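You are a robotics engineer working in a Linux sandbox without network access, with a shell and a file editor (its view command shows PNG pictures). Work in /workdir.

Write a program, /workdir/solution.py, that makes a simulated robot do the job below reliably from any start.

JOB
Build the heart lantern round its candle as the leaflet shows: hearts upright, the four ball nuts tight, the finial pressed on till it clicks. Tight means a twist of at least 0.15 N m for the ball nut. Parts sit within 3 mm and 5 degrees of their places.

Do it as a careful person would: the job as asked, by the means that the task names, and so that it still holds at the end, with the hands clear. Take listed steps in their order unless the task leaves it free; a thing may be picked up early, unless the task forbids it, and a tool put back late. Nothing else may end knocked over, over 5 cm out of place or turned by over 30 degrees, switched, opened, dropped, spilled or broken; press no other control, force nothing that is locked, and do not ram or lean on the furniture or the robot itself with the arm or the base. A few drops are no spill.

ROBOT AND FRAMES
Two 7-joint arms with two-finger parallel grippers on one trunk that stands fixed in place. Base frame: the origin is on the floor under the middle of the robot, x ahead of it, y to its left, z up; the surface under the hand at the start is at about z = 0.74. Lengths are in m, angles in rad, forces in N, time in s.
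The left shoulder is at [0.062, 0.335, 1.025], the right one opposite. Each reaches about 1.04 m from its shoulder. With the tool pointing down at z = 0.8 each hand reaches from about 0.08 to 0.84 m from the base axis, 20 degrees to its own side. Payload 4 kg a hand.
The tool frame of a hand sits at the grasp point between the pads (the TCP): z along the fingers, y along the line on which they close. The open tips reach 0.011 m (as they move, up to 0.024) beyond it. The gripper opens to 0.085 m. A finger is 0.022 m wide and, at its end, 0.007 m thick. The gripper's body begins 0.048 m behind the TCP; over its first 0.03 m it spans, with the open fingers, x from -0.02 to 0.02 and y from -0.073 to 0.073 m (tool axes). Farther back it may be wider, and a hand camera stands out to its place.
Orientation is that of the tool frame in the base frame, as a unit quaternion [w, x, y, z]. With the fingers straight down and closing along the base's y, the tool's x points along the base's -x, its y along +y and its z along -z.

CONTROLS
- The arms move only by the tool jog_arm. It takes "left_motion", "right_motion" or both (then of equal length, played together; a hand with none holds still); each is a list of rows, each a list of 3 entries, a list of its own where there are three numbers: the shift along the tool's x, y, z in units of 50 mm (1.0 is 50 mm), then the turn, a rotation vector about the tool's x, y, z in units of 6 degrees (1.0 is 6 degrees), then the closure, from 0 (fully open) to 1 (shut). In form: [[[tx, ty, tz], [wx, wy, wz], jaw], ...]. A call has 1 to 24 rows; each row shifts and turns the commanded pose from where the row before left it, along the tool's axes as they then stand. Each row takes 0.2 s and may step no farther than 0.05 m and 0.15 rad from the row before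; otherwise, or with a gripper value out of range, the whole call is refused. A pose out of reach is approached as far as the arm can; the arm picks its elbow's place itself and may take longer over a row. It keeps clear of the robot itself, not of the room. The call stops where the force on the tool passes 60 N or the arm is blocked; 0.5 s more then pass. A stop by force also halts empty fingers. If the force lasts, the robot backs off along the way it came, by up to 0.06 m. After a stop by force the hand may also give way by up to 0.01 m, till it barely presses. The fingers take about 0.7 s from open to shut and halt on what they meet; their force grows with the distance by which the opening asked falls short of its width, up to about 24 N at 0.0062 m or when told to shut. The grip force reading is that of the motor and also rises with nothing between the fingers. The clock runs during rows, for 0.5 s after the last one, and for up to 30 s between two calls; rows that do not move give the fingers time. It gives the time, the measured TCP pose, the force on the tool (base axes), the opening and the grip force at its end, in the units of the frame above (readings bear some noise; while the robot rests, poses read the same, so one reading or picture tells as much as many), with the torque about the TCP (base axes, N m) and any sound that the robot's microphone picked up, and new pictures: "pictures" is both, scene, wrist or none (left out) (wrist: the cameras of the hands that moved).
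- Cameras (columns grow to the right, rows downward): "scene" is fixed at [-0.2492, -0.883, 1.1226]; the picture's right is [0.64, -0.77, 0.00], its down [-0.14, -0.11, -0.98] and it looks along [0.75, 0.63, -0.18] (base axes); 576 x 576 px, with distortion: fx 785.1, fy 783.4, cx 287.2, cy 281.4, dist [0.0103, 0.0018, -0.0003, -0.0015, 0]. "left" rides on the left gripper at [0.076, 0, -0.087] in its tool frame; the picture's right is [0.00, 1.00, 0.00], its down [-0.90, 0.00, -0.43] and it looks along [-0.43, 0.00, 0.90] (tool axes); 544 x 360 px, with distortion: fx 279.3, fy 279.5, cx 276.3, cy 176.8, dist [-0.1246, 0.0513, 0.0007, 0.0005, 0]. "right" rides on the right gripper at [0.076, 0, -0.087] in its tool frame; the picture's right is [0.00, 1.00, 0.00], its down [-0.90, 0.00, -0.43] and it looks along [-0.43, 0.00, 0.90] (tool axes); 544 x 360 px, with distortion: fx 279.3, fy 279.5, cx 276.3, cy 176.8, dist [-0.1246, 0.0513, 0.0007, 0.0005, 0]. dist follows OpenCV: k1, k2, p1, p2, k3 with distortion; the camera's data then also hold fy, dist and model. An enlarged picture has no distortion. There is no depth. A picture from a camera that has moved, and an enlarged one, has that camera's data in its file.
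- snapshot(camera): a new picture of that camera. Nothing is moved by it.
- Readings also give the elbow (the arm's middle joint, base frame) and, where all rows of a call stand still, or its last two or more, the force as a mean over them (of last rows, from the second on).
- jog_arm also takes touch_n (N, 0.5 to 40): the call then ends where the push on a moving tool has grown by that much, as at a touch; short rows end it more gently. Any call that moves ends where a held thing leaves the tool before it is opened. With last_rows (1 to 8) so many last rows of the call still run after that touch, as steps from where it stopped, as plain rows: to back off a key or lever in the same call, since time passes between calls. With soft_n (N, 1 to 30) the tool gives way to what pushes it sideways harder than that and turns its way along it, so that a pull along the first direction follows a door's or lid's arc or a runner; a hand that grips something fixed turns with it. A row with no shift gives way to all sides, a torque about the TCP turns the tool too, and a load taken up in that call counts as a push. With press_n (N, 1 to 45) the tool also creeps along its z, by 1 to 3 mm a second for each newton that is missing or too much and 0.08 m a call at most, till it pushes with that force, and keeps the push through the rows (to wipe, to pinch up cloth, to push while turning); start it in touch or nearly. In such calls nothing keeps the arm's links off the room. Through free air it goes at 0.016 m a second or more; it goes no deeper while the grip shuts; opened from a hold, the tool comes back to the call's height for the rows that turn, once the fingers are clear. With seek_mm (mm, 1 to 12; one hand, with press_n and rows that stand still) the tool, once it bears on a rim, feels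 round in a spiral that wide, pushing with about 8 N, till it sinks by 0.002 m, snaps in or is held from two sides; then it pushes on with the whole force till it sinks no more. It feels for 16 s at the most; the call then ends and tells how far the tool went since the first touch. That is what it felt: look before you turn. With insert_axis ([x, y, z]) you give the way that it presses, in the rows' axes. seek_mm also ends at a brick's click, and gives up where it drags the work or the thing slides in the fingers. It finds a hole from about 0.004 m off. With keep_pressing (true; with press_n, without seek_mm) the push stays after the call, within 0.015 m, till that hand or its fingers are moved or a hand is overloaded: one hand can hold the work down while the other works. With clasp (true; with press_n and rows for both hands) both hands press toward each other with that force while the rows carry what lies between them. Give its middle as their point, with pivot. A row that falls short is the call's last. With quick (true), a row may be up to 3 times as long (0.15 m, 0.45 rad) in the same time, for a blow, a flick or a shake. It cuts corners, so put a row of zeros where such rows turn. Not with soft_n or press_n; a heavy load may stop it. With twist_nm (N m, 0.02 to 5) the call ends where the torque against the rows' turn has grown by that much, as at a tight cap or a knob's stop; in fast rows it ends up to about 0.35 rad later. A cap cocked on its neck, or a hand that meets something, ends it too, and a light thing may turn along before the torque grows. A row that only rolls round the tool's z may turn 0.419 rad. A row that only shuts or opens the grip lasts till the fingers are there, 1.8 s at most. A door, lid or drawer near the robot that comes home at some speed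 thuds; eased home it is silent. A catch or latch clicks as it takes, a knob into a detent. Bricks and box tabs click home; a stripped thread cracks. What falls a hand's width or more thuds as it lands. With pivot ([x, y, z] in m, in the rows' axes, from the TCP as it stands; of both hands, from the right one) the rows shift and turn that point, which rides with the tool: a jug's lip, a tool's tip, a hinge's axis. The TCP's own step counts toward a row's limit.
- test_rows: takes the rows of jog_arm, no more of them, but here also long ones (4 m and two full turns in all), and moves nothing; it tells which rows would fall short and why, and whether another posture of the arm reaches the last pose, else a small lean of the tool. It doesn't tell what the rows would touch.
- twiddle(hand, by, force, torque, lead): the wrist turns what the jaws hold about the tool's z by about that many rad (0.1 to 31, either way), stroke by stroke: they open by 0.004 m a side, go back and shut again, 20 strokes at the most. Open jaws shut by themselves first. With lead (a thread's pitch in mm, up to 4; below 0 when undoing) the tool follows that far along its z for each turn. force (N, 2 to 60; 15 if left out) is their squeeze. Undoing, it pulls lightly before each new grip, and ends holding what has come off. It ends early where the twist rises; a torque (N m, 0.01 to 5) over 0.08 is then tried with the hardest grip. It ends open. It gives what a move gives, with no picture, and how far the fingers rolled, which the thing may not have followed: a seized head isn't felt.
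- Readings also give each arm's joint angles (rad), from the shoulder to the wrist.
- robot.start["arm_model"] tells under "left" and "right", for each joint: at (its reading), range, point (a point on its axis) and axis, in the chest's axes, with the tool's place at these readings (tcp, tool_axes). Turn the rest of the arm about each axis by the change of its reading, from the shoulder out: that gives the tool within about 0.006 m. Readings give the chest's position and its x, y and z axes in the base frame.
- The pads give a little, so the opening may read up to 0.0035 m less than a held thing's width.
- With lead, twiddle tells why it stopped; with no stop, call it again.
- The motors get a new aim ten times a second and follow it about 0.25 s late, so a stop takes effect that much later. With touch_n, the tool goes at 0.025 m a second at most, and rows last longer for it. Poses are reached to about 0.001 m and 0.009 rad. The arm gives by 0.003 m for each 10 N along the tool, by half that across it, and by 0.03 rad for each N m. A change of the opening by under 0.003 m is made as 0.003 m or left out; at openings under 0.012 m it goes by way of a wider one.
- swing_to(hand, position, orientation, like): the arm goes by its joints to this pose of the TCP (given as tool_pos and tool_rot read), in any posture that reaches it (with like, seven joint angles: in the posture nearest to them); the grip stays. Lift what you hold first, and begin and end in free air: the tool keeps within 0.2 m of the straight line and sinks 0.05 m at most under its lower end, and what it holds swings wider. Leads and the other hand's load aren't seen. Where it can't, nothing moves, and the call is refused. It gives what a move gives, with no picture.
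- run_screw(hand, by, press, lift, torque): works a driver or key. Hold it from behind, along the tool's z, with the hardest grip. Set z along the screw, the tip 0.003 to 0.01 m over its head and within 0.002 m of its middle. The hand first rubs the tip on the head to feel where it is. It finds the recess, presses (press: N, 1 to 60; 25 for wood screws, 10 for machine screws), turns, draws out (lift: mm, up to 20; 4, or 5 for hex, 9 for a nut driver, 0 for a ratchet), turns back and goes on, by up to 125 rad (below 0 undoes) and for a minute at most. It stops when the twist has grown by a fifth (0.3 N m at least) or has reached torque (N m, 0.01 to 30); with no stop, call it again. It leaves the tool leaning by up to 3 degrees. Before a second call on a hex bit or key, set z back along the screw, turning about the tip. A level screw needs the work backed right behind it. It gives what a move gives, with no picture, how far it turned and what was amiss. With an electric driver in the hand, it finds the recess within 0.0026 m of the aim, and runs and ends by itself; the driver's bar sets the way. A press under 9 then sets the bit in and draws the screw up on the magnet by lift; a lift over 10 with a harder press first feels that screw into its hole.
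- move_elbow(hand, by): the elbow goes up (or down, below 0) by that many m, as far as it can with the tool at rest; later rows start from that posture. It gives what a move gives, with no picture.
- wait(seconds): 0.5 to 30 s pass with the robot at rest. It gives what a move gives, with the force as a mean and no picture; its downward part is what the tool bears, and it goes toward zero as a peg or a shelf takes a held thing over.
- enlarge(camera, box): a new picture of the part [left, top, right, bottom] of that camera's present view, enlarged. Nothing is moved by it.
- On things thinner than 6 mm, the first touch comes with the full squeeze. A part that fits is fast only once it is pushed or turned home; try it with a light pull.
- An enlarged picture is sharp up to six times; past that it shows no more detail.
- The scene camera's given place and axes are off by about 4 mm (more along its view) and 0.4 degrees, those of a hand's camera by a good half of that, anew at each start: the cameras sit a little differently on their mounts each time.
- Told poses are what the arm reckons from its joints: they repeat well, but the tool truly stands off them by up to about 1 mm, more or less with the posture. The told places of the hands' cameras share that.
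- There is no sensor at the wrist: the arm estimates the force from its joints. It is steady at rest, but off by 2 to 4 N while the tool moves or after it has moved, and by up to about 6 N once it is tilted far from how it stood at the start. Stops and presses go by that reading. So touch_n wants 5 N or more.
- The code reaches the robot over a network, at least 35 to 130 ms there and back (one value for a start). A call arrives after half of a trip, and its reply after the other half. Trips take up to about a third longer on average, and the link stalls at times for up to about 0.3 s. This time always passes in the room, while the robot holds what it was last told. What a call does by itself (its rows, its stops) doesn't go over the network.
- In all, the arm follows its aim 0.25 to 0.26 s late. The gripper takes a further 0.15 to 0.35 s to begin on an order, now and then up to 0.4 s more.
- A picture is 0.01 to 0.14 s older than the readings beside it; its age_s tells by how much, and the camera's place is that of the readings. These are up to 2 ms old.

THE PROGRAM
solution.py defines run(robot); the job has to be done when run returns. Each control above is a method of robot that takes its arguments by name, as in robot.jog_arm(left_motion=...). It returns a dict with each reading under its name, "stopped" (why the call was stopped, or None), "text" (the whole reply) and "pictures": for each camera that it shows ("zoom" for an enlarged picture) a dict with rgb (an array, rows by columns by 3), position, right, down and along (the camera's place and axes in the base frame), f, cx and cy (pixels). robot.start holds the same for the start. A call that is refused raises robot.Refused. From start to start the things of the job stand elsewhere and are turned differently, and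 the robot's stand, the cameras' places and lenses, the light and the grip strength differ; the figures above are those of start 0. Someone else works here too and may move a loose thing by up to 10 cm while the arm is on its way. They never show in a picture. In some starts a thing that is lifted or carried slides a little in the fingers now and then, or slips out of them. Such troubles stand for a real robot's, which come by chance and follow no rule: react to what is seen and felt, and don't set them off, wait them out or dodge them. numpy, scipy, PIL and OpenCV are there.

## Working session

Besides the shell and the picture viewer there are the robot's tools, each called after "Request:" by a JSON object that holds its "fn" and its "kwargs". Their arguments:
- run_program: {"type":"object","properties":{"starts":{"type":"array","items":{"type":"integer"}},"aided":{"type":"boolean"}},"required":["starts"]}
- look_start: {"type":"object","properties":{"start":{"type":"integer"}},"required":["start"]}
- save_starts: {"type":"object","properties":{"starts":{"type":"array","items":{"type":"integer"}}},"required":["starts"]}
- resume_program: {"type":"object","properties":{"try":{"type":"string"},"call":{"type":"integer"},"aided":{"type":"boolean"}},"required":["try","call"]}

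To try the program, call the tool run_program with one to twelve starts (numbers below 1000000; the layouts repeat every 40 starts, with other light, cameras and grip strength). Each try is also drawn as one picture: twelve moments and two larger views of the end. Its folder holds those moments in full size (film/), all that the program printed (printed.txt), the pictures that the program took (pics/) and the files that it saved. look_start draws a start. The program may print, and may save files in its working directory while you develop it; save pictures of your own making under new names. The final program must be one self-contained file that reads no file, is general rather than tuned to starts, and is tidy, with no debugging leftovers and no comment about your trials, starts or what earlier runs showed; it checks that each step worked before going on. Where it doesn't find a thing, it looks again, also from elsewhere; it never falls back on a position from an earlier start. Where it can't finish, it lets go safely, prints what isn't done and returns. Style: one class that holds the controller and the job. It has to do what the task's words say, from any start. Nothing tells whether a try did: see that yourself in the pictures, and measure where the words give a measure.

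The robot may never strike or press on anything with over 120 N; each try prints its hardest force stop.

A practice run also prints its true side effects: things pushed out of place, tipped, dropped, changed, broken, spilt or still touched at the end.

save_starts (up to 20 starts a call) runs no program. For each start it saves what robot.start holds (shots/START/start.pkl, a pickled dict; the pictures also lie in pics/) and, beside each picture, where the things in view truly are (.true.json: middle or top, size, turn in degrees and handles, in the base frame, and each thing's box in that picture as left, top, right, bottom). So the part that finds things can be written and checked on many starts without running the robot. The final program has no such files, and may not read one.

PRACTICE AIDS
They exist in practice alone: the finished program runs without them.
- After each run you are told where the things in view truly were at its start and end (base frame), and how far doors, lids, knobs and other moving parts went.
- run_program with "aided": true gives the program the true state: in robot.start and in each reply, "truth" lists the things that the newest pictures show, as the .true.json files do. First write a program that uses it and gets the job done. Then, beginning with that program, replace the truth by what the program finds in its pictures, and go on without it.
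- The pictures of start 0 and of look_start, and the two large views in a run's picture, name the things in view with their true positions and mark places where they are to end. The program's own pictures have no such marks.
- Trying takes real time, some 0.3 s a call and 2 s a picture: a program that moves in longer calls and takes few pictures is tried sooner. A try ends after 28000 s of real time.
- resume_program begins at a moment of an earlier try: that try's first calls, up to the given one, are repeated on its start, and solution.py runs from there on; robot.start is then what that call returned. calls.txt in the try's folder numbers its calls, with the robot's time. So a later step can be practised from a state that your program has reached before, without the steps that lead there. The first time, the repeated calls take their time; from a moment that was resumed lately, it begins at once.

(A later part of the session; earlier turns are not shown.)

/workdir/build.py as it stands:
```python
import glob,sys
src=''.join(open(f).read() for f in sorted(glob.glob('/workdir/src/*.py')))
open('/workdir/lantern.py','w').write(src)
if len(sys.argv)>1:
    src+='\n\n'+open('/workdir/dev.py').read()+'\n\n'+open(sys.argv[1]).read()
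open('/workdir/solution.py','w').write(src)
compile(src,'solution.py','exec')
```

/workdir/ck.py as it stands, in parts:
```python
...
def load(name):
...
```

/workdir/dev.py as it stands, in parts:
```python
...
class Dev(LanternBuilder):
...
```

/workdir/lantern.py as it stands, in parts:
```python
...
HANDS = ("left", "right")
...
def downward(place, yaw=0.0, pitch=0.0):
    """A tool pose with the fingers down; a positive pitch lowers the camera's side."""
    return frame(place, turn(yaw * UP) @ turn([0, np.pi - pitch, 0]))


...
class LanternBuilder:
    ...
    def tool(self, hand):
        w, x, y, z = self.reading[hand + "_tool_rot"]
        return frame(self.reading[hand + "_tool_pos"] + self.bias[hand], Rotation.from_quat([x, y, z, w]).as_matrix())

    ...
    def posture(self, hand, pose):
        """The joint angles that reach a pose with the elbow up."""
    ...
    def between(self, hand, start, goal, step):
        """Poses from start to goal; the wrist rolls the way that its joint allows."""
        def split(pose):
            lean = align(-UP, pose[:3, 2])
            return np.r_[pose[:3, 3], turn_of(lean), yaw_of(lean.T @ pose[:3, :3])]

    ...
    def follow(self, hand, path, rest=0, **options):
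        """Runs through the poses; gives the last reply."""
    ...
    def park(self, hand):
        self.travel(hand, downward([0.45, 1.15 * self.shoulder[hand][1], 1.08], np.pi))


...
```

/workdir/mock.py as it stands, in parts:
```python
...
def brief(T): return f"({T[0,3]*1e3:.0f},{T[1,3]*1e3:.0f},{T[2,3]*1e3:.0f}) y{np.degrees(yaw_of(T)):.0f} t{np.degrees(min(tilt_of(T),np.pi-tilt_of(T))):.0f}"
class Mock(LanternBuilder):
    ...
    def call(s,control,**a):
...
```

```bash
cd /workdir && cat src/60_handle.py src/70_job.py
```

```text
    # ------------------------------------------------------------ taking and putting

    def holds(self, thing):
        """The tool poses, in the thing's frame, with which it may be taken."""
        level = frame(rotation=thing.pose[:3, :3].T)
        if thing.kind == "base":
            return [frame(yaw=side) @ downward([0, 0.0486, 0.028], yaw) for side in QUARTERS for yaw in (0, np.pi)]
        if thing.kind in ("post", "candle") and fallen(thing.kind, thing.pose):
            return [frame(yaw=roll * DEG) @ backed(across(thing.kind, shift * LYING[thing.kind][1] * MM, yaw, lean * DEG),
                                                   abs(roll) * 0.35 * MM)
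                    for shift in (0, 0.35, -0.35, 0.7, -0.7) for yaw in QUARTERS[1::2] for lean in (0, -12, 12, -24, -36)
                    for roll in (0, -14, 14)]
        if thing.kind in PANELS:
            return [frame(0.015 * UP, turn([lean * DEG, 0, 0])) @ downward(height * UP, yaw)
                    for height in (0.1, 0.107) for yaw in (0, np.pi) for lean in sorted(range(-8, 9), key=abs)]
        if thing.kind == "nut":
            height = 0.009 if tilt_of(thing.pose) < 10 * DEG else 0.011
            return [level @ pinch(height, 0.024, yaw, lean * DEG) @ frame([aside, 0, -abs(aside * np.sin(lean * DEG))])
                    for lean in (0, -6, 6, -12, 12, -18, -24, -30) for aside in (0, 0.005, -0.005) for yaw in ALL_ROUND
                    if abs(lean) < 15 or not aside]
        if thing.kind == "finial":
            return [frame(middle * UP) @ level @ pinch(0.007, width, yaw_of(thing.pose) + yaw + flip, lean * DEG)
                    for middle, width, yaw in ((0, 0.035, np.pi / 2), (-0.0156, 0.047, 0))
                    for flip in (0, np.pi) for lean in range(30, -31, -6)]
        height, yaws, leans = {"cup": (0.037, ALL_ROUND, (0, -6, -12)), "candle": (0.066, ALL_ROUND, (0, -6, -12, -18)),
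                               "post": (0.14, QUARTERS, (0, -3, -6, -9)), "roof": (0.038, QUARTERS, (0,))}[thing.kind]
        return [downward([0, 0, height], yaw, lean * DEG) for yaw in yaws for lean in leans]

    def cramp(self, thing, pose, hold):
        """How short of room the open hand is on its way to a hold on a thing at this pose."""
        body, tool = self.body(opening(thing.kind, hold)), pose @ hold
        room = self.clearance([backed(tool, way) for way in (0.008, 0.03, 0.06)], body, [thing], 0.008)
        touching = room < MM or self.clearance([raised(tool, MM)], body, [thing], 0.003) < 0.002
        return np.inf if touching else 60 * (0.008 - room)

    def effort(self, hand, thing, pose, holds):
        """How awkward the easiest of these holds is, on a thing at this pose."""
        least = np.inf
        for strain, k in sorted((self.strain(hand, pose @ hold), k) for k, hold in enumerate(holds)
                                if self.reaches(hand, pose @ hold) and self.reaches(hand, raised(pose @ hold, 0.05))):
            if strain < least:
                least = min(least, strain + self.cramp(thing, pose, holds[k]))
        return least

    def plan(self, hand, thing, goals, holds=None):
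        """The best way to take a thing so that it can be put at one of the goals: (merit, hold, goal)."""
        best, middle = (-np.inf, None, None), thing.pose @ frame(skin(thing.kind).mean(0))
        for hold in holds or self.holds(thing):
            pose, grip = thing.pose @ hold, settled(thing.kind, hold)
            if not (self.reaches(hand, pose) and self.reaches(hand, self.lifted(thing, pose))):
                continue
            merit = (-self.strain(hand, pose) - 2 * (np.pi - tilt_of(pose)) - 30 * girth(thing.kind, hold)
                     - 3 * apart(pose, middle))
            if merit < best[0]:
                continue
            merit -= self.cramp(thing, thing.pose, hold)
            for strain, k in sorted((self.strain(hand, goal @ grip), k) for k, goal in enumerate(goals)
                                    if self.reaches(hand, raised(goal @ grip, 0.02))):
                if merit - strain > best[0] and (total := merit - strain - self.cramp(thing, goals[k], grip)) > best[0]:
                    best = (total, hold, goals[k])
        return best

    @staticmethod
    def lifted(thing, pose):
        """The tool pose at which a thing is free of what it stood in."""
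        if thing.kind in PANELS:
            return backed(pose, 0.03)
        return raised(pose, 0.016 if thing.kind == "post" else 0.012)

    def settle(self, hand, pose):
        if gap(self.aim[hand], pose)[0] < 0.006 and gap(self.aim[hand], pose)[1] < 5 * DEG:
            self.move(hand, pose, rest=1)
        else:
            self.travel(hand, pose)

    def feel(self, hand, goal, force=8.0):
        """Moves straight toward the goal till something is touched; gives the distance left."""
        self.move(hand, goal, step=0.005, touch_n=force)
        return np.linalg.norm(self.tool(hand)[:3, 3] - goal[:3, 3])

    def grasp(self, hand, thing, goals, holds=None):
        """Finds the thing, comes down on it and shuts the fingers; gives the goal that suits the grip."""
        holds = holds or self.holds(thing)
        for _ in range(4):
            _, hold, goal = self.plan(hand, thing, goals, holds)
            if hold is None:
                raise Trouble(f"there is no room or reach to take the {thing.kind}")
            width, spread, before = girth(thing.kind, hold), opening(thing.kind, hold), thing.pose
            over = -apply(inverse(hold), skin(thing.kind))[:, 2].min()
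            self.jaw[hand] = 1 - spread / OPENING
            aside = frame([0, 0.03 * (thing.kind in PANELS), 0])
            self.settle(hand, backed(thing.pose @ hold, max(over + 0.035, 0.06)) @ aside)
            self.spot(hand, thing)
            if apart(before, thing.pose) > 0.005:
                continue
            pose = thing.pose @ hold
            self.follow(hand, [self.leaned(hand, backed(pose, max(over + way, 0.025))) for way in (0.034, 0.028)])
            if self.feel(hand, pose) < 0.003 and abs(self.set_jaw(hand, 0) - width + 0.0015) < 0.003:
                thing.grip = inverse(settled(thing.kind, inverse(thing.pose) @ self.tool(hand)))
                self.held[hand] = thing
                return goal
            self.release(hand, spread)
            holds = [other for other in holds if gap(other, hold)[1] > 20 * DEG] or holds
        raise Trouble(f"the {thing.kind} couldn't be taken")

    def release(self, hand, spread=None):
        """Opens the fingers and draws the hand back."""
        self.set_jaw(hand, spread or opening(self.held[hand].kind, inverse(self.held[hand].grip)))
        self.held[hand] = None
        self.follow(hand, [self.leaned(hand, backed(self.aim[hand], way)) for way in np.linspace(0.01, 0.05, 4)])

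    def take(self, hand, thing, goals, holds=None):
        """Grasps a thing and draws it from where it stands; gives the goal that suits the grip."""
        self.use(hand)
        goal = self.grasp(hand, thing, goals, holds)
        thing.on = None
        self.move(hand, self.lifted(thing, self.aim[hand]), step=0.006)
        return goal

    def carry(self, hand, pose):
        """Brings the held thing to a pose."""
        self.settle(hand, pose @ inverse(self.held[hand].grip))

    def sight(self, hand, slides=None):
        """How the held thing lies in the fingers, in which it may have slid or swung: (grip, share seen)."""
        thing, cell = self.held[hand], 0.6 * MM
        outlines = PANEL_ENDS[np.sign(thing.grip[0, 0])] if thing.kind in PANELS else OUTLINES[thing.kind]
        cloud = np.vstack([cloud for clouds, _, _ in outlines for cloud in clouds])
        view, covers = self.look_at(hand, apply(self.tool(hand) @ thing.grip, cloud), 0.012), self.obstacles()
        swing, shift, sink = slides or SLIDES.get(thing.kind, (9, 2.4, 20))
        swings = span(swing * DEG, 1.2 * DEG)
        poses = [view.tool @ frame(rotation=turn([0, angle, 0])) @ thing.grip for angle in swings]
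        aside, down = lattice(span(shift * MM, cell), np.arange(-5, sink * MM / cell) * cell).T
        shifts = np.outer(aside, view.tool[:3, 0]) - np.outer(down, UP)
        scores = (self.match([view], outlines, poses, shifts, cell, covers)
                  - np.outer(abs(swings), 0.7 + 300 * abs(down) * (sink < 30))
                  - 25 * abs(aside) / shift - 50 * abs(down) / sink)
        k, j = np.unravel_index(scores.argmax(), scores.shape)
        play = (shift, 0.7, 2, *np.multiply((0.7, 2, 0.7), swing > 0))
        still, slid = (self.fit([view], outlines, start, play, view.tool, 0.002, covers)
                       for start in (view.tool @ thing.grip, frame(shifts[j]) @ poses[k]))
        pose, share = still if still[1] > slid[1] - 0.03 else slid
        return inverse(view.tool) @ pose, share

    def inspect(self, hand, slides=None):
        """Notes how the held thing lies in the fingers; gives its pose."""
        thing = self.held[hand]
        grip, share = self.sight(hand, slides)
        if share < (0.7 if thing.kind in PANELS else 0.4):
            raise Trouble(f"the {thing.kind} isn't seen in the fingers")
        thing.grip = grip
        return self.seen[hand] @ grip

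    def set_down(self, hand, goal):
        """Stands the held thing on a surface."""
        thing = self.held[hand]
        self.carry(hand, raised(goal, 0.02))
        self.feel(hand, raised(goal, -0.006) @ inverse(thing.grip), 5)
        thing.pose = goal
        self.release(hand)

    def line_up(self, hand, goal, height):
        """Turns the held thing, so high over the goal, as the goal asks; gives the aim that brings it there."""
        thing = self.held[hand]
        for _ in range(3):
            pose = self.inspect(hand)
            if gap(pose, goal)[1] < 0.7 * DEG:
                break
            self.move(hand, raised(goal, height) @ inverse(thing.grip), step=0.005, rest=1)
        lever = pose[:3, 3] - (pose @ inverse(thing.grip))[:3, 3]
        return frame(goal[:3, 3] - lever, self.aim[hand][:3, :3])

    def steer(self, hand, goal, home, heights, tolerance):
        """Lowers the held thing through these heights till a picture has it right over the goal;
        gives the aim that takes it from there to the goal."""
        for _ in range(4):
            self.follow(hand, [raised(home, height) for height in heights], rest=1)
            miss = apply(inverse(goal), (self.look(hand).tool @ self.held[hand].grip)[:3, 3])
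            home = raised(self.aim[hand], -miss[2])
            if (abs(miss[:2]) < tolerance).all():
                break
            home = frame(goal[:3, :2] @ -miss[:2] * 0.7) @ home
        return home

    def insert(self, hand, seat, depth, force):
        """Pushes the held thing into its seat (a pose in the base's frame), which is so deep."""
        thing, base = self.held[hand], self.one("base")
        for _ in range(4):
            self.carry(hand, raised(base.pose @ seat, depth + 0.012))
            if thing.kind != "roof":
                self.spot(hand, self.landmark())
            home = self.line_up(hand, base.pose @ seat, depth + 0.012)
            self.move(hand, raised(home, depth + 0.004), step=0.005)
            self.feel(hand, raised(home, -0.006), force)
            if thing.kind == "finial" and self.tool(hand)[2, 3] > home[2, 3] + 0.003:
                self.follow(hand, [self.aim[hand]], rest=2, press_n=10, seek_mm=4)
            if self.tool(hand)[2, 3] < home[2, 3] + 0.003:
                self.build_in(thing, seat)
                return
            self.move(hand, raised(home, depth + 0.012), step=0.006)
        raise Trouble(f"the {thing.kind} didn't go into its seat")

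    def seated(self, kind, corner):
        """The post or nut at a corner of the lantern."""
        return min((thing for thing in self.all(kind) if thing.built),
                   key=lambda thing: np.linalg.norm(thing.seat[:2, 3] / MM - CORNERS[corner]))

    def build_in(self, thing, seat):
        """Notes that a thing is part of the lantern, and by which step."""
        thing.on, thing.seat, thing.built = self.one("base"), seat, self.step
        thing.pose = thing.on.pose @ seat

    # ------------------------------------------------------------ making room

    def choose_site(self):
        """A place between the racks where both hands reach over the whole lantern."""
        racks = [(rack.pose, SOLIDS[rack.kind][0]) for rack in self.all("post rack", "panel rack")]

        def merit(site):
            rim = apply(site, filling(SOLIDS["base"][0]))
            room = min(distance(rim, *rack).min() for rack in racks)
            reach = min(self.slack(hand, downward(apply(site, [0.055, y, 0.29])))
                        for hand, y in (("left", -0.055), ("right", 0.055)))
            return 4 * min(room, 0.02) + min(reach, 0.02) - 0.05 * apart(site, self.one("base").pose)

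        return max((frame([x, y, TABLE]) for x in max(self.front + 0.08, 0.49) + np.arange(8) * 0.01
                    for y in np.arange(-12, 13) * 0.01), key=merit)

    def drag_path(self):
        """Poses of the base from where it is to the site."""
        start = self.one("base").pose
        return [frame(start[:3, 3] + part * (self.site - start)[:3, 3], yaw=(1 - part) * yaw_of(start))
                for part in np.linspace(0, 1, 12)]

    def crowding(self, points):
        """How far points lie inside the room that the base needs on its way and at the site."""
        solid = SOLIDS["base"][0]
        points = np.array(points) * [1, 1, 0] + (TABLE + 0.009) * UP
        way = np.min([distance(points, pose, solid) for pose in self.drag_path()], 0)
        return np.maximum(0.05 - way, 0.075 - distance(points, self.site, solid))

    def free_places(self, thing, hand):
        """Level places on a hand's side of the table, those with the most room round them first."""
        ys = np.arange(0.1, min(self.wall - 0.125, 0.44), 0.01) if hand == "left" else np.arange(-0.5, 0.1, 0.01)
        places = lattice(np.arange(self.front + 0.06, 0.72, 0.01), ys, [0])
        places[:, 2] = self.surface(places)
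        level = np.all([self.surface(places + offset) == places[:, 2] for offset in disc(45, count=12)], 0)
        places = places[level & (self.crowding(places) < -0.02) & (places[:, 2] < TABLE + 0.02)]
        for place in self.shunned:
            places = places[np.linalg.norm(places - place, axis=1) > 0.055]
        racks = self.all("post rack", "panel rack")
        room = np.min([distance(places + 0.01 * UP, other.pose, solid) for other in self.things
                       if not any(other is one for one in (thing, *racks)) for solid in SOLIDS[other.kind]], 0)
        merit = (np.minimum(room, 0.06) + 0.2 * np.minimum(room, 0.15) + places[:, 2]
                 - 0.08 * np.linalg.norm(abs(places[:, :2]) - [0.54, 0.27], axis=1) - np.maximum(places[:, 0] - 0.65, 0))
        places = places[np.argsort(-merit)]
        while len(places):
            yield frame(places[0])
            places = places[np.linalg.norm(places - places[0], axis=1) > 0.055]

    def shift(self, thing, goals):
        """Moves a thing to one of the goals with the hand that suits it, or at least to their place, however turned."""
        middle = apply(goals[0], skin(thing.kind)).mean(0)
        turned = [frame(middle, yaw=yaw) @ frame(-middle) @ goals[0] for yaw in ALL_ROUND]
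        for poses in (goals, [pose for pose in turned if self.roomy(thing, pose)]):
            merit, hand = max((self.plan(hand, thing, poses)[0] + 0.5 * (hand == "left"), hand)
                              for hand in HANDS if not self.held[hand])
            if merit > -np.inf:
                break
        self.set_down(hand, self.take(hand, thing, poses))

    def roomy(self, thing, pose):
        return self.clearance([raised(pose, 0.012)], skin(thing.kind), [thing]) > 0.006

    def put_aside(self, thing):
        stance = STANCES.get(thing.kind, frame())
        self.shift(thing, self.spreads(thing, stance, self.holds(thing)))

    def spreads(self, thing, stance, *choices, hand="left"):
        """Poses in this stance, on free ground, at which the hand has easy reach and room for a hold of each choice."""
        best = (np.inf, None)
        for _, place in zip(range(10), self.free_places(thing, hand)):
            poses = [place @ frame(yaw=yaw) @ stance for yaw in ALL_ROUND]
            costs = np.array([max(self.effort(hand, thing, pose, holds) for holds in choices)
                              if self.roomy(thing, pose) else np.inf for pose in poses])
            if costs.min() < best[0] - 0.03:
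                best = (costs.min(), [pose for pose, cost in zip(poses, costs) if cost < costs.min() + 0.05])
            if best[0] < 0.08:
                break
        if best[1] is None:
            raise Stuck(f"there is no room to put down the {thing.kind}")
        return best[1]

    def stage(self, thing, stance, holds, bearable=0.15):
        """Lays a thing so that the left hand can take it easily with one of the holds."""
        for _ in range(3):
            effort = self.effort("left", thing, thing.pose, holds)
            poses = effort > bearable and self.spreads(thing, stance, holds)
            if not poses or effort < self.effort("left", thing, poses[0], holds) + 0.15:
                return
            self.shift(thing, poses)

    def turn_over(self, thing, stance, new_stance, holds):
        """Takes a thing with the hand leaning one way, and sets it down with the hand leaning the other way."""
        self.stage(thing, stance, holds)
        self.set_down("left", self.take("left", thing, self.spreads(thing, new_stance, holds), holds))

    # ------------------------------------------------------------ the steps

    def place_base(self):
        """Slides the base to the site, with one finger in its recess."""
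        base = self.one("base")
        self.site = self.choose_site()
        for thing in self.all("candle") + self.all("cup", "finial", "nut"):
            if self.crowding([thing.pose[:3, 3]])[0] > 0:
                self.put_aside(thing)
        hand = max(HANDS, key=lambda hand: self.plan(hand, base, [self.site])[0])
        self.use(hand)
        self.grasp(hand, base, [self.site])
        self.follow(hand, [pose @ inverse(base.grip) for pose in self.drag_path()])
        pose = self.aim[hand] @ base.grip
        base.pose = frame([*pose[:2, 3], TABLE], yaw=yaw_of(pose))
        self.release(hand)
        self.spot(hand, base)
        if apart(base.pose, self.site) > 0.01 or abs(yaw_of(base.pose)) > 6 * DEG:
            raise Trouble("the base didn't slide to its site")
        base.built = self.step

    def fit_part(self, hand, thing, seats, depth, force):
        base = self.one("base")
        if fallen(thing.kind, thing.pose):
            self.turn_over(thing, lying(thing.kind), frame(), [across(thing.kind, 0.012, -np.pi / 2, -48 * DEG)])
            place = thing.pose[:3, 3]
            self.recover(thing)
            if fallen(thing.kind, thing.pose):
                self.shunned.append(place)
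                raise Trouble(f"the {thing.kind} fell over again")
        if self.held[hand] is not thing:
            thing.seat = inverse(base.pose) @ self.take(hand, thing, [base.pose @ seat for seat in seats])
        self.insert(hand, thing.seat, depth, force)
        self.release(hand)

    def fit_cup(self):
        self.fit_part("left", self.one("cup"), [frame([0, 0, 0.005], yaw=yaw) for yaw in ALL_ROUND[::2]], 0.013, 10)

    def fit_candle(self):
        self.fit_part("left", self.one("candle"), [frame([0, 0, 0.009], yaw=yaw) for yaw in ALL_ROUND[::2]], 0.025, 10)

    def fit_post(self, corner):
        post = next(post for post in self.all("post") if not post.built)
        seat = frame([*np.array(CORNERS[corner]) * MM, 0.006], yaw=QUARTERS[corner])
        self.fit_part("left", post, [seat], 0.012, 15)

    def find_grooves(self, hand, side, seat):
        """Where a panel has to go, from close pictures of the two posts, taken with the panel a little aside."""
        base = self.one("base")
        goal = base.pose @ seat
        aside = 0.035 * np.sign(goal[:3, 1] @ (self.shoulder[hand] - goal[:3, 3]))
        self.carry(hand, goal @ frame([0, aside, 0.182], yaw=2 * DEG))
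        self.spot(hand, base)
        ends = []
        for corner, groove in ((side, [0.0065, 0, 0]), ((side + 1) % 4, [0, 0.0065, 0])):
            post = self.seated("post", corner)
            self.spot(hand, post, 0.005)
            ends.append(apply(post.pose, groove))
        way, yaw = ends[1] - ends[0], yaw_of(goal)
        return frame([*np.mean(ends, 0)[:2], goal[2, 3]], yaw=yaw + wrap(np.arctan2(way[1], way[0]) - yaw, np.pi))

    def enter_grooves(self, hand, goal):
        """Brings the panel's foot between the studs and a little way into the grooves; gives the aim that
        takes it home, or None if it caught on a post."""
        panel = self.held[hand]
        self.move(hand, raised(goal, 0.182) @ inverse(panel.grip), step=0.01, rest=1)
        home = self.steer(hand, goal, self.line_up(hand, goal, 0.182), (0.16, 0.15, 0.143, 0.139, 0.136),
                          (0.001, 0.0005))
        short = self.feel(hand, raised(home, 0.122), 6)
        grip, share = self.sight(hand)
        if short < 0.0025 and abs((grip - panel.grip)[0, 3]) < 0.006 and share > 0.55:
            return home
        self.move(hand, raised(home, 0.182), step=0.008)
        return None

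    def fit_panel(self, colour, side):
        base, panel = self.one("base"), next(panel for panel in self.all(colour + " panel") if not panel.built)
        seat = frame(yaw=QUARTERS[side]) @ frame([0, -0.055, 0.018])
        seats = [seat, seat @ frame(yaw=np.pi)] if colour == "red" else [seat]
        if not any(thing is panel for thing in self.held.values()):
            if fallen(panel.kind, panel.pose):
                self.lift_by_rim(panel)
            else:
                self.take("right", panel, [base.pose @ seat for seat in seats])
        hand = "left" if self.held["left"] is panel else "right"
        self.use(hand)
        while fallen(panel.kind, panel.pose):
            self.walk_round(hand)
        panel.seat = min(seats, key=lambda seat: self.strain(hand, base.pose @ seat @ inverse(panel.grip)))
        for _ in range(4):
            home = self.enter_grooves(hand, self.find_grooves(hand, side, panel.seat))
            if home is None:
                continue
            self.feel(hand, raised(home, -0.009), 10)
            if self.tool(hand)[2, 3] < home[2, 3] + 0.007:
                self.build_in(panel, panel.seat)
                self.release(hand)
                return
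            self.move(hand, raised(home, 0.182), step=0.008)
        raise Stuck(f"a {colour} panel didn't go into its grooves")

    def fit_roof(self):
        """The roof hides the lantern from the hand that holds it, so an empty hand looks first."""
        base, hand = self.one("base"), "left" if self.held["right"] else "right"
        self.use(hand)
        self.travel(hand, downward(apply(base.pose, [0.02, np.copysign(0.08, self.shoulder[hand][1]), 0.2]), np.pi))
        self.spot(hand, base)
        self.use("right")
        self.fit_part("right", self.one("roof"), [frame([0, 0, 0.148])], 0.015, 10)
```

```bash
cd /workdir && cat ck.py && cat > t47.py <<'E'
import sys, ck, numpy as np
for name in sys.argv[1:]:
    s=ck.load(name)
    r=s.reading
    print(name,'wall',round(s.wall,3),'shoulder',np.round(s.shoulder['left'],3),'links',np.round(s.links,3),'elbow',r['left_elbow'],'q',r['left_joint angles'],'ideal',np.round(s.posture('left',s.tool('left')),2))
    print('   right', r['right_tool_pos'], r['right_tool_rot'], np.round(s.aim['right'][:3,3],4), r['right_joint angles'], s.bias)
E
python3 t47.py 038_start169/trouble3 038_start169/trouble4 038_start209/trouble3 038_start209/trouble4 038_start209/trouble5 038_start209/trouble6 038_start209/trouble 038_start209/nut_2; grep -l "leant" runs/*/log.txt; cat src/80_top.py src/90_run.py
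```

```text
import pickle
from lantern import *
np.set_printoptions(suppress=True,precision=3,linewidth=200)
def load(name):
    s=LanternBuilder.__new__(LanternBuilder); s.__dict__.update(pickle.load(open('/workdir/runs/%s/ckpt_%s.pkl'%tuple(name.split('/')),'rb')))
    s.wall=s.fixtures[1][0][1,3]
    s.__dict__.setdefault("shunned",[]); s.__dict__.setdefault("sounds","")
    for t in s.things:
        t.__dict__.setdefault("lost",False)
        if not hasattr(t,'on'): t.on=s.one('base') if t.built else None
    return s
038_start169/trouble3 wall 0.54 shoulder [0.059 0.335 1.025] links [0.421 0.314 0.31 ] elbow [0.3609, 0.4829, 1.2769] q [-0.452, 0.937, -0.511, 1.777, -1.007, 0.389, -0.96] ideal [-0.11  0.85  0.    1.79 -1.42  0.72 -0.72]
   right [0.4481, -0.3862, 1.0796] [0.002, 1.0, 0.001, 0.002] [ 0.45  -0.386  1.08 ] [-0.056, 0.192, 0.108, 1.536, -0.017, 1.412, 0.168] {'left': array([-0.001, -0.   , -0.   ]), 'right': array([-0., -0.,  0.])}
038_start169/trouble4 wall 0.54 shoulder [0.059 0.335 1.025] links [0.421 0.314 0.31 ] elbow [0.352, 0.4829, 1.2862] q [-0.463, 0.909, -0.546, 1.784, -0.941, 0.365, -1.031] ideal [-0.1   0.82  0.    1.8  -1.4   0.7  -0.75]
   right [0.4487, -0.3816, 1.0802] [-0.002, 1.0, 0.003, 0.003] [ 0.45  -0.386  1.08 ] [-0.052, 0.188, 0.105, 1.536, -0.023, 1.412, 0.166] {'left': array([-0.001, -0.   ,  0.   ]), 'right': array([-0., -0.,  0.])}
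038_start209/trouble3 wall 0.54 shoulder [0.059 0.335 1.025] links [0.421 0.314 0.31 ] elbow [0.334, 0.4781, 1.307] q [-0.475, 0.845, -0.677, 1.756, -0.223, 0.316, -1.752] ideal [-0.04  0.72  0.    1.77 -1.16  0.6  -1.02]
   right [0.4482, -0.3897, 1.0778] [0.001, 1.0, -0.003, -0.001] [ 0.45  -0.386  1.08 ] [0.051, 0.197, 0.257, 1.539, -0.049, 1.414, 0.202] {'left': array([-0.001, -0.   , -0.   ]), 'right': array([ 0., -0.,  0.])}
038_start209/trouble4 wall 0.54 shoulder [0.059 0.335 1.025] links [0.421 0.314 0.31 ] elbow [0.334, 0.486, 1.3039] q [-0.497, 0.855, -0.695, 1.761, -0.223, 0.302, -1.731] ideal [-0.05  0.72  0.    1.78 -1.19  0.6  -0.97]
   right [0.4503, -0.3841, 1.0786] [-0.003, 1.0, 0.003, 0.003] [ 0.45  -0.386  1.08 ] [0.059, 0.194, 0.248, 1.538, -0.052, 1.412, 0.197] {'left': array([-0.001, -0.   , -0.   ]), 'right': array([ 0., -0.,  0.])}
038_start209/trouble5 wall 0.54 shoulder [0.059 0.335 1.025] links [0.421 0.314 0.31 ] elbow [0.3329, 0.486, 1.3041] q [-0.497, 0.855, -0.672, 1.765, -0.218, 0.295, -1.73] ideal [-0.06  0.73  0.    1.78 -1.18  0.58 -0.97]
   right [0.452, -0.3773, 1.08] [-0.006, 1.0, 0.009, 0.004] [ 0.45  -0.386  1.08 ] [0.065, 0.194, 0.243, 1.534, -0.059, 1.414, 0.199] {'left': array([-0.001, -0.   , -0.   ]), 'right': array([ 0., -0.,  0.])}
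038_start209/trouble6 wall 0.54 shoulder [0.059 0.335 1.025] links [0.421 0.314 0.31 ] elbow [0.384, 0.0699, 1.0918] q [0.689, 1.405, 0.37, 0.586, 0.463, 1.731, -2.149] ideal [ 0.61  1.41  0.    0.54  0.79  1.82 -2.24]
   right [0.4516, -0.3763, 1.0804] [-0.006, 1.0, 0.008, 0.004] [ 0.45  -0.386  1.08 ] [0.063, 0.194, 0.243, 1.534, -0.059, 1.414, 0.201] {'left': array([-0.001, -0.   , -0.   ]), 'right': array([ 0., -0.,  0.])}
038_start209/trouble wall 0.54 shoulder [0.059 0.335 1.025] links [0.421 0.314 0.31 ] elbow [0.384, 0.0699, 1.0918] q [0.689, 1.405, 0.37, 0.586, 0.463, 1.731, -2.149] ideal [ 0.61  1.41  0.    0.55  0.79  1.82 -2.24]
   right [0.4516, -0.3763, 1.0804] [-0.006, 1.0, 0.008, 0.004] [ 0.452 -0.377  1.081] [0.063, 0.194, 0.243, 1.534, -0.059, 1.414, 0.201] {'left': array([-0.001, -0.   , -0.   ]), 'right': array([-0., -0.,  0.])}
038_start209/nut_2 wall 0.54 shoulder [0.059 0.335 1.025] links [0.421 0.314 0.31 ] elbow [0.3119, 0.143, 1.305] q [0.656, 0.841, -0.065, 0.805, 0.054, 1.497, -0.009] ideal [0.69 0.85 0.   0.78 0.   1.51 0.01]
   right [0.4498, -0.3857, 1.079] [-0.002, 1.0, 0.002, 0.002] [ 0.45  -0.386  1.08 ] [0.054, 0.194, 0.253, 1.538, -0.052, 1.412, 0.206] {'left': array([-0.001, -0.   ,  0.   ]), 'right': array([ 0., -0.,  0.])}
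runs/032_start85/log.txt
runs/032_start90/log.txt
runs/038_start169/log.txt
runs/038_start209/log.txt

    # ------------------------------------------------------------ the nuts

    def round_views(self, nut):
        """Three tool poses round a nut from which the left hand sees it."""
        place = nut.pose[:3, 3] + 0.07 * UP
        way = place - self.shoulder["left"]
        return [downward(place, np.arctan2(way[1], way[0]) + np.pi + swing) for swing in (-2.1, 0, 2.1)]

    def find_hole(self, views, middles):
        """The direction in which a nut's hole faces, or None if none of the pictures shows it."""
        ways, sums, counts = ball(1000, 1500), 0, 0
        rings = np.array([[disc(radius, 9, count=8) @ align(UP, way).T for radius in (1.6, 5.2)] for way in ways])
        for view, middle in zip(views, middles):
            sight = view.eye[:3, 3] - middle
            facing = ways @ sight > 0.3 * np.linalg.norm(sight)
            pixels = self.project(view, middle + rings)
            red = map_coordinates(self.layers(view, "any")[0], pixels.T[::-1], order=1, mode="nearest").T
            sums += facing * (1 - red[:, 0].mean(1) / np.maximum(np.quantile(red[:, 1], 0.2, axis=1), 1))
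            counts += facing
        darkness = sums / np.maximum(counts, 1) + 0.03 * counts
        return ways[darkness.argmax()] if darkness.max() > 0.42 else None

    def examine(self, nut):
        """Looks at a nut from three sides and notes how it lies."""
        poses = self.round_views(nut)
        if not all(self.reaches("left", pose) for pose in poses) or self.clearance(poses, self.body(0.04), [nut]) < 0.02:
            self.put_aside(nut)
        self.use("left")
        self.jaw["left"], views, middles = 1 - 0.04 / OPENING, [], []
        for pose in self.round_views(nut):
            self.approach("left", pose)
            if not views:
                self.spot("left", nut, 0.028)
            views.append(self.spot("left", nut, 0.006))
            middles.append(nut.pose[:3, 3])
        hole, middle = self.find_hole(views, middles), np.mean(middles, 0)
        lie = STANCES["nut"] if hole is None else frame(yaw=np.arctan2(hole[1], hole[0])) @ tipped(np.arccos(-hole[2]))
        nut.pose = frame([*middle[:2], self.surface(middle)]) @ lie

    def stand_up(self, nut):
        """Brings a nut to stand on its flat. It falls onto it from under 35 degrees, and else rolls hole up."""
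        for _ in range(10):
            self.examine(nut)
            tilt = tilt_of(nut.pose)
            if tilt < DEG:
                return
            step = min(tilt, 102 * DEG) if tilt < 133 * DEG else tilt - 112 * DEG
            hold = (frame(rotation=turn([0, tilt, 0])) @ downward([0, 0, 0], np.pi, -0.56 * step)
                    @ frame([0.0009 * step, 0, 0.0037 - tip_reach(0.024)]))
            self.turn_over(nut, tipped(tilt), raised(tipped(tilt - step), 0.002), [hold])
        raise Stuck("a nut couldn't be stood on its flat")

    def twist(self, hand, by, torque):
        """Turns the nut between the fingers; gives how far, and whether the twist rose to the torque."""
        reply = self.call("twiddle", hand=hand, by=by, force=15, torque=torque, lead=1.0)
        self.aim[hand], self.jaw[hand] = self.tool(hand), 1 - self.width(hand) / OPENING
        return reply.get("fingers rolled", 0), "rose to the torque" in (reply["stopped"] or "")

    def find_stud(self, hand, seat):
        """Where the nut's middle has to go, from a close picture of its stud."""
        pose = raised(self.one("base").pose @ seat, -0.009)
        view = self.look_at(hand, apply(pose, OUTLINES["stud"][0][0][0]))
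        pose, share = self.fit([view], OUTLINES["stud"], pose, (2, 2, 0, 0, 0, 0), reach=0.003)
        if share < 0.45:
            raise Trouble("a stud isn't where it should be")
        return apply(pose, 0.009 * UP)

    def set_on_stud(self, hand, seat):
        """Sets the held nut on the end of its stud; gives the nut's pose once it is run down."""
        base, nut = self.one("base"), self.held[hand]
        goal = min((base.pose @ seat @ frame(yaw=yaw) for yaw in ALL_ROUND),
                   key=lambda goal: abs(self.posture(hand, goal @ inverse(nut.grip))[6] + 1.2))
        for _ in range(4):
            self.carry(hand, raised(goal, 0.033))
            self.spot(hand, self.landmark())
            goal[:3, 3] = self.find_stud(hand, seat)
            home = self.steer(hand, goal, self.line_up(hand, goal, 0.033), (0.018, 0.013, 0.01), 0.0005)
            self.feel(hand, raised(home, -0.003), 5)
            pose = self.inspect(hand)
            if apart(pose, goal) < 0.0025 and 0.002 < (pose - goal)[2, 3] < 0.01:
                return frame([*pose[:2, 3], goal[2, 3]])
            self.move(hand, raised(home, 0.02), step=0.005)
        raise Trouble("a nut couldn't be set on its stud")

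    def run_down(self, hand, nut, goal):
        """Turns a nut till it bears on the roof; the hand is set on it afresh between the spells of turning."""
        turned = 0
        for by in (6, 13, 13, 8, 4, 4, 4, 4):
            rolled, rose = self.twist(hand, by, 0.06)
            turned, self.held[hand] = turned + rolled, None
            if rose and turned > 25:
                return self.release(hand, 0.04)
            rest = max(0.0058 - turned * MM / (2 * np.pi), 0)
            if self.width(hand) < 0.02:
                self.release(hand, 0.04)
                nut.pose = raised(goal, rest)
                self.spot(hand, nut, 0.004)
            hold = pinch(0.009, 0.024, yaw_of(self.tool(hand)) + np.pi, 0)
            self.move(hand, raised(goal @ hold, rest / 2), step=0.006)
        self.release(hand, 0.04)
        raise Stuck("a nut didn't run down its stud")

    def fit_nut(self, corner):
        base, hand = self.one("base"), "left"
        nut = min((nut for nut in self.all("nut") if not nut.built), key=lambda nut: apart(nut.pose, base.pose))
        seat = frame([*np.array(CORNERS[corner]) * MM, 0.165])
        self.stand_up(nut)
        self.stage(nut, STANCES["nut"], NUT_HOLDS, 0.33)
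        self.take(hand, nut, [base.pose @ seat @ frame(yaw=yaw) for yaw in ALL_ROUND], NUT_HOLDS)
        self.run_down(hand, nut, self.set_on_stud(hand, seat))
        self.build_in(nut, seat)

    def tighten(self, corner):
        """Tightens a nut while the other hand holds the lantern by the opposite one."""
        nut, opposite = self.seated("nut", corner), self.seated("nut", corner - 2)
        hand = "left" if nut.pose[1, 3] > opposite.pose[1, 3] else "right"
        helper, outward = OTHER[hand], np.pi / 2 if hand == "left" else -np.pi / 2
        self.use(helper)
        self.grasp(helper, opposite, [opposite.pose], [pinch(0.009, 0.024, outward + swing, 25 * DEG)
                                                       for swing in (0, -0.3, 0.3)])
        self.grasp(hand, nut, [nut.pose], NUT_HOLDS)
        tight = any(self.twist(hand, 1.5, torque)[1] for torque in (0.22, 0.22, 0.19, 0.17))
        self.release(hand)
        self.release(helper)
        if not tight:
            raise Trouble("a nut didn't come tight")

    # ------------------------------------------------------------ the finial

    def meeting(self, thing, holds):
        """A pose for a thing, low over the table, at which both hands have reach and room for their holds."""
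        across = holds[1][:3, 2] - holds[0][:3, 2]
        level, options = align(across, [0, 1, 0]), []
        for y, z, roll, pitch in product(span(0.24, 0.06), (0.84, 0.88, 0.93, 1.0, 1.06), (-0.17, 0, 0.17), ALL_ROUND):
            pose = frame(rotation=turn([roll, 0, 0]) @ turn([0, pitch, 0]) @ level)
            pose[:3, 3] = [max(self.front + 0.13, 0.52), y, z] - apply(pose, holds[1][:3, 3])
            tools = [pose @ hold for hold in holds]
            if max(tool[2, 2] for tool in tools) < 0.1 and all(map(self.reaches, HANDS, tools)):
                options.append((2 * z + 0.2 * abs(roll) + sum(tool[2, 2] for tool in tools) / 4
                                + sum(map(self.strain, HANDS, tools)), pose))
        for _, pose in sorted(options, key=lambda option: option[0]):
            if (self.clearance([pose], skin(thing.kind), [thing]) > 0.02
                    and not any(self.cramp(thing, pose, hold) for hold in holds)):
                return pose
        raise Stuck(f"there is no room to hand over the {thing.kind}")

    def hand_over(self, finial):
        """The left hand takes the finial by its lobes and offers its faces to the right hand."""
        giver = frame(rotation=STANCES["finial"][:3, :3].T) @ pinch(0.007, 0.035, -np.pi / 2, 0)
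        taker = downward([0, 0, 0.006], np.pi)
        place = self.meeting(finial, (giver, taker))
        self.stage(finial, STANCES["finial"], [giver])
        self.take("left", finial, [place], [giver])
        self.carry("left", place)
        pose = self.inspect("left") @ frame([0, 0.001, 0]) @ taker
        self.jaw["right"] = 1 - 0.028 / OPENING
        self.travel("right", pose @ frame(-0.04 * UP))
        if self.feel("right", pose) > 0.003 or abs(self.set_jaw("right", 0) - 0.013) > 0.003:
            self.release("right", 0.028)
            raise Trouble("the finial couldn't be handed over")
        grip = inverse(self.tool("right")) @ self.tool("left") @ finial.grip
        self.release("left")
        finial.grip, self.held["right"] = frame(grip[:3, 3] * [1, 0, 1], taker[:3, :3].T), finial

    def fit_finial(self):
        """Sets the finial in the roof, its heart along the red panels, and presses till it clicks."""
        base, finial, hand = self.one("base"), self.one("finial"), "right"
        if self.held[hand] is not finial:
            self.hand_over(finial)
        self.use(hand)
        seat = min((frame([0, 0, 0.211], yaw=yaw) for yaw in QUARTERS[1::2]),
                   key=lambda seat: self.strain(hand, base.pose @ seat @ inverse(finial.grip)))
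        self.sounds = ""
        self.insert(hand, seat, 0.01, 6)
        for force in (18, 26, 32, 38, 45, 45):
            self.follow(hand, [self.aim[hand]], rest=9, press_n=force)
            if clicked := "snap" in self.sounds or "click" in self.sounds:
                break
        self.move(hand, raised(self.aim[hand], 0.002))
        self.release(hand, 0.03)
        if not clicked:
            raise Stuck("the finial didn't click")

    # ------------------------------------------------------------ the whole job

    def steps(self):
        """The leaflet's steps that are still to do, in their order: name, method and arguments."""
        steps = [("finding the parts", self.survey), ("the base", self.place_base), ("the cup", self.fit_cup),
                 ("the candle", self.fit_candle),
                 *((f"post {k + 1}", self.fit_post, k) for k in range(4)),
                 *((f"red panel {k + 1}", self.fit_panel, "red", 2 * k + 1) for k in range(2)),
                 *((f"pink panel {k + 1}", self.fit_panel, "pink", 2 * k) for k in range(2)),
                 ("the roof", self.fit_roof),
                 *((f"nut {k + 1}", self.fit_nut, k) for k in range(4)),
                 *((f"tightening nut {k + 1}", self.tighten, k) for k in range(4)),
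                 ("the finial", self.fit_finial)]
        return [step for step in steps if step[0] not in self.done]

    def advance(self):
        self.step, method, *arguments = self.steps()[0]
        if not any(thing.built == self.step for thing in self.things):
            method(*arguments)
        self.done.append(self.step)

    def regroup(self):
        """After trouble: lets go of what is built in, puts small things back and finds what was lost."""
        for hand, thing in self.held.items():
            if thing and (thing.built or thing.kind == "base"):
                self.release(hand)
            elif thing and (thing.kind in ("cup", "candle", "nut") or (hand, thing.kind) == ("left", "finial")
                            or thing.kind == "post" and fallen("post", thing.pose)):
                self.set_down(hand, thing.pose)
        for thing in self.things:
            if thing.lost:
                self.recover(thing)

    def attempt(self, action):
        """Does something, afresh after each trouble; gives the last trouble if it can't be done."""
        patience, trouble = 6, None
        while patience > 0:
            try:
                if trouble:
                    self.regroup()
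                return action()
            except Stuck as error:
                return error
            except (Trouble, self.robot.Refused) as error:
                patience, trouble = patience - (0.25 if isinstance(error, Slip) else 1), error
        return trouble

    def withdraw(self):
        """Puts down what the hands still hold and takes them clear."""
        for hand, thing in self.held.items():
            if thing and thing.built:
                self.release(hand)
            elif thing and self.reaches(hand, thing.pose @ inverse(thing.grip)):
                self.set_down(hand, thing.pose)
            elif thing:
                pose = frame(rotation=(self.aim[hand] @ thing.grip)[:3, :3])
                foot = apply(pose, skin(thing.kind))[:, 2].min()
                self.set_down(hand, next(self.free_places(thing, hand)) @ raised(pose, -foot))
        for hand in HANDS:
            self.park(hand)

    def build(self):
        while self.steps():
            if trouble := self.attempt(self.advance):
                print(f"Stopped because {trouble}. Not done: {', '.join(name for name, *_ in self.steps())}.")
                break
        else:
            print("The lantern is built.")
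        self.attempt(self.withdraw)


def run(robot):
    LanternBuilder(robot).build()
```

View /workdir/runs/038_start209/film/10_1762s.png

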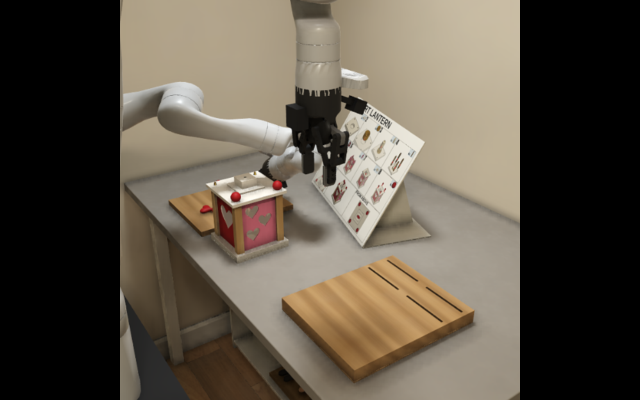

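```bash
cd /workdir && head -c 1500 runs/038_start209/calls.txt; echo; sed -n 833,837p runs/038_start209/calls.txt | cut -c1-600; python3 - <<'E'
import ck,glob,numpy as np
w={}
for d in sorted(glob.glob('runs/03[4-8]_start*')):
    try: s=ck.load(d[5:]+'/finding_the_parts')
    except Exception as e: continue
    w[int(d.split('start')[1])%40]=round(s.wall,3)
print(sorted(w.items()))
print(s.reading['arm_model']['left'])
E
grep -h "move_elbow" runs/038_start*/log.txt | wc -l; grep -h "move_elbow" runs/038_start209/log.txt | head -3
```

```text
1 1.0 s jog_arm
2 2.7 s jog_arm
3 4.5 s jog_arm
4 6.2 s jog_arm
5 8.0 s jog_arm
6 9.8 s jog_arm
7 11.3 s jog_arm
8 12.9 s move_elbow
9 18.3 s jog_arm
10 19.9 s jog_arm
11 19.9 s snapshot
12 20.9 s jog_arm
13 23.0 s jog_arm
14 23.1 s snapshot
15 25.2 s jog_arm
16 26.4 s jog_arm
17 27.4 s jog_arm
18 28.9 s jog_arm
19 29.0 s snapshot
20 30.0 s jog_arm
21 31.9 s jog_arm
22 32.0 s snapshot
23 32.9 s jog_arm
24 34.9 s jog_arm
25 34.9 s snapshot
26 42.2 s jog_arm
27 44.5 s jog_arm
28 44.6 s enlarge
29 45.7 s jog_arm
30 48.0 s jog_arm
31 50.2 s jog_arm
32 50.2 s enlarge
33 52.2 s jog_arm
34 54.0 s jog_arm
35 55.1 s jog_arm
36 55.2 s enlarge
37 57.2 s jog_arm
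38 58.9 s jog_arm
39 60.1 s jog_arm
40 60.2 s enlarge
41 62.3 s jog_arm
42 64.5 s jog_arm
43 66.5 s jog_arm
44 69.4 s jog_arm
45 72.3 s jog_arm
46 72.4 s enlarge
47 73.3 s jog_arm
48 77.1 s jog_arm
49 77.2 s enlarge
50 80.2 s jog_arm
51 81.3 s jog_arm
52 81.4 s enlarge
53 84.4 s jog_arm
54 85.5 s move_elbow
55 86.6 s jog_arm
56 86.7 s enlarge
57 90.0 s jog_arm
58 93.0 s jog_arm
59 95.7 s jog_arm
60 96.8 s move_elbow
61 99.3 s jog_arm
62 100.4 s move_elbow
63 100.5 s enlarge
64 101.6 s jog_arm
65 104.3 s jog_arm
66 106.2 s jog_arm
67 107.3 s jog_arm
68 109.1 s jog_arm
69 111.1 s jog_arm
70 113.0 s jog_arm
71 115.0 s jog_arm
72 116.1 s jog_arm
73 117.5 s jog_arm
74 120.3 s jog_arm
75 122.7 s jog_arm
76 124.2 s jog_arm
77 124.3 s enlarge
78 125.3 s jog_arm
79 127.1 s jog_arm
80 128.8 s jog_arm
81 129.9 s jog_arm
82 131.7 s jog_arm
8
833 1741.8 s move_elbow
834 1743.8 s jog_arm
835 1745.7 s jog_arm
836 1747.5 s jog_arm
837 1747.6 s snapshot
[(0, np.float64(0.579)), (1, np.float64(0.575)), (2, np.float64(0.575)), (3, np.float64(0.667)), (4, np.float64(0.54)), (5, np.float64(0.585)), (6, np.float64(0.631)), (7, np.float64(0.643)), (8, np.float64(0.54)), (9, np.float64(0.54)), (10, np.float64(0.557)), (11, np.float64(0.54)), (12, np.float64(0.581)), (13, np.float64(0.54)), (14, np.float64(0.629)), (15, np.float64(0.561)), (16, np.float64(0.675)), (17, np.float64(0.54)), (18, np.float64(0.681)), (19, np.float64(0.54))]
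{'at': [0.56531, 0.61296, 1.09816, 1.49226, -0.55048, 1.372, -2.57506], 'range': [[-3.05433, 3.05433], [-2.19911, 2.19911], [-3.05433, 3.05433], [0.03491, 2.53073], [-3.05433, 3.05433], [-2.04204, 2.04204], [-3.05433, 3.05433]], 'point': [[0.06, 0.33, -0.1284], [0.0629, 0.3345, 0.0], [0.1685, 0.2751, 0.1721], [0.2731, 0.2053, 0.3409], [0.4478, 0.3101, 0.2966], [0.5355, 0.3658, 0.2757], [0.5358, 0.3656, 0.1082]], 'axis': [[0.0, 0.0, -1.0], [0.5356, 0.8444, 0.0], [0.4859, -0.3082, 0.8179], [-0.3712, 0.7745, 0.5123], [0.827, 0.5266, -0.1969], [-0.5372, 0.8435, -0.0006], [0.0008, -0.0002, -1.0]], 'slides': [False, False, False, False, False, False, False], 'tcp': [0.5359, 0.3656, -0.0338], 'tool_axes': [[-1.0, -0.0005, -0.0008], [-0.0005, 1.0, -0.0002], [0.0008, -0.0002, -1.0]]}
164
  #8 t13 r move_elbow (516.9,-166.9,1109.6) y180.0 t0.0 F [0.1, 1.3, -0.3] Mz -0.08 w85.2 q-0.4,2.7 {'by': 0.2}  
  #54 t86 r move_elbow (507.1,-128.2,940.4) y79.9 t0.2 F [0.9, 2.5, -1.2] Mz 0.06 w85.2 q-0.5,0.7 {'by': 0.2}  
  #60 t97 l move_elbow (428.3,31.2,1080.5) y-45.2 t0.1 F [-1.9, 1.2, 2.2] Mz -0.02 w57.2 q-0.6,-0.1 {'by': 0.2}  
```

```bash
cd /workdir
cat > x_h.py <<'E'


def run(robot):
    s=Dev(robot); s.verbose=False; s.wall=2.0; s.raise_elbow=lambda hand:None
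    for h in HANDS: s.park(h)
    rec=[]
    def note(what):
        r=s.reading; rec.append((what,s.tool('left'),r['left_joint angles'],r['left_elbow']))
        print(what,np.round(r['left_joint angles'],2),r['left_elbow'],np.round(s.posture('left',s.tool('left')),2))
    def go(goal,n):
        path=np.array(s.between('left',s.aim['left'],goal,.04))
        for p in np.array_split(path,n):
            if len(p): s.follow('left',p,rest=1); note('go')
    def up(n,by=.2):
        for _ in range(n):
            r=s.call('move_elbow',hand='left',by=by); note('up'); print('    ',[k for k in r['text'].split('\n') if 'elbow' in k.lower() and 'left_elbow' not in k and 'right_elbow' not in k], r['stopped'])
    s.call('move_elbow',hand='left',by=.2); note('start')
    A=downward([.638,.243,1.03],np.radians(-90),np.radians(-57)); B=downward([.63,.203,1.03],np.radians(-61),np.radians(45))
    print(brief(A),brief(B))
    go(downward([.638,.243,1.05],np.pi),1)
    go(A,4); up(3); go(B,8); up(4); go(A,4); up(3); go(B,4); up(2,.5)
    go(downward([.6,.42,1.05],np.pi),3); up(2)
    go(downward([.6,.42,1.05],np.pi/2+.1),3); go(downward([.6,.42,1.05],1.),2);up(2); go(downward([.6,.42,1.05],np.pi),2); go(downward([.6,.42,1.05],-1.),4); up(2)
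    pickle.dump((rec,s.reading['arm_model'],s.reading['chest position']),open('rec.pkl','wb'))
E
python3 build.py x_h.py
```

```text
(no output)
```

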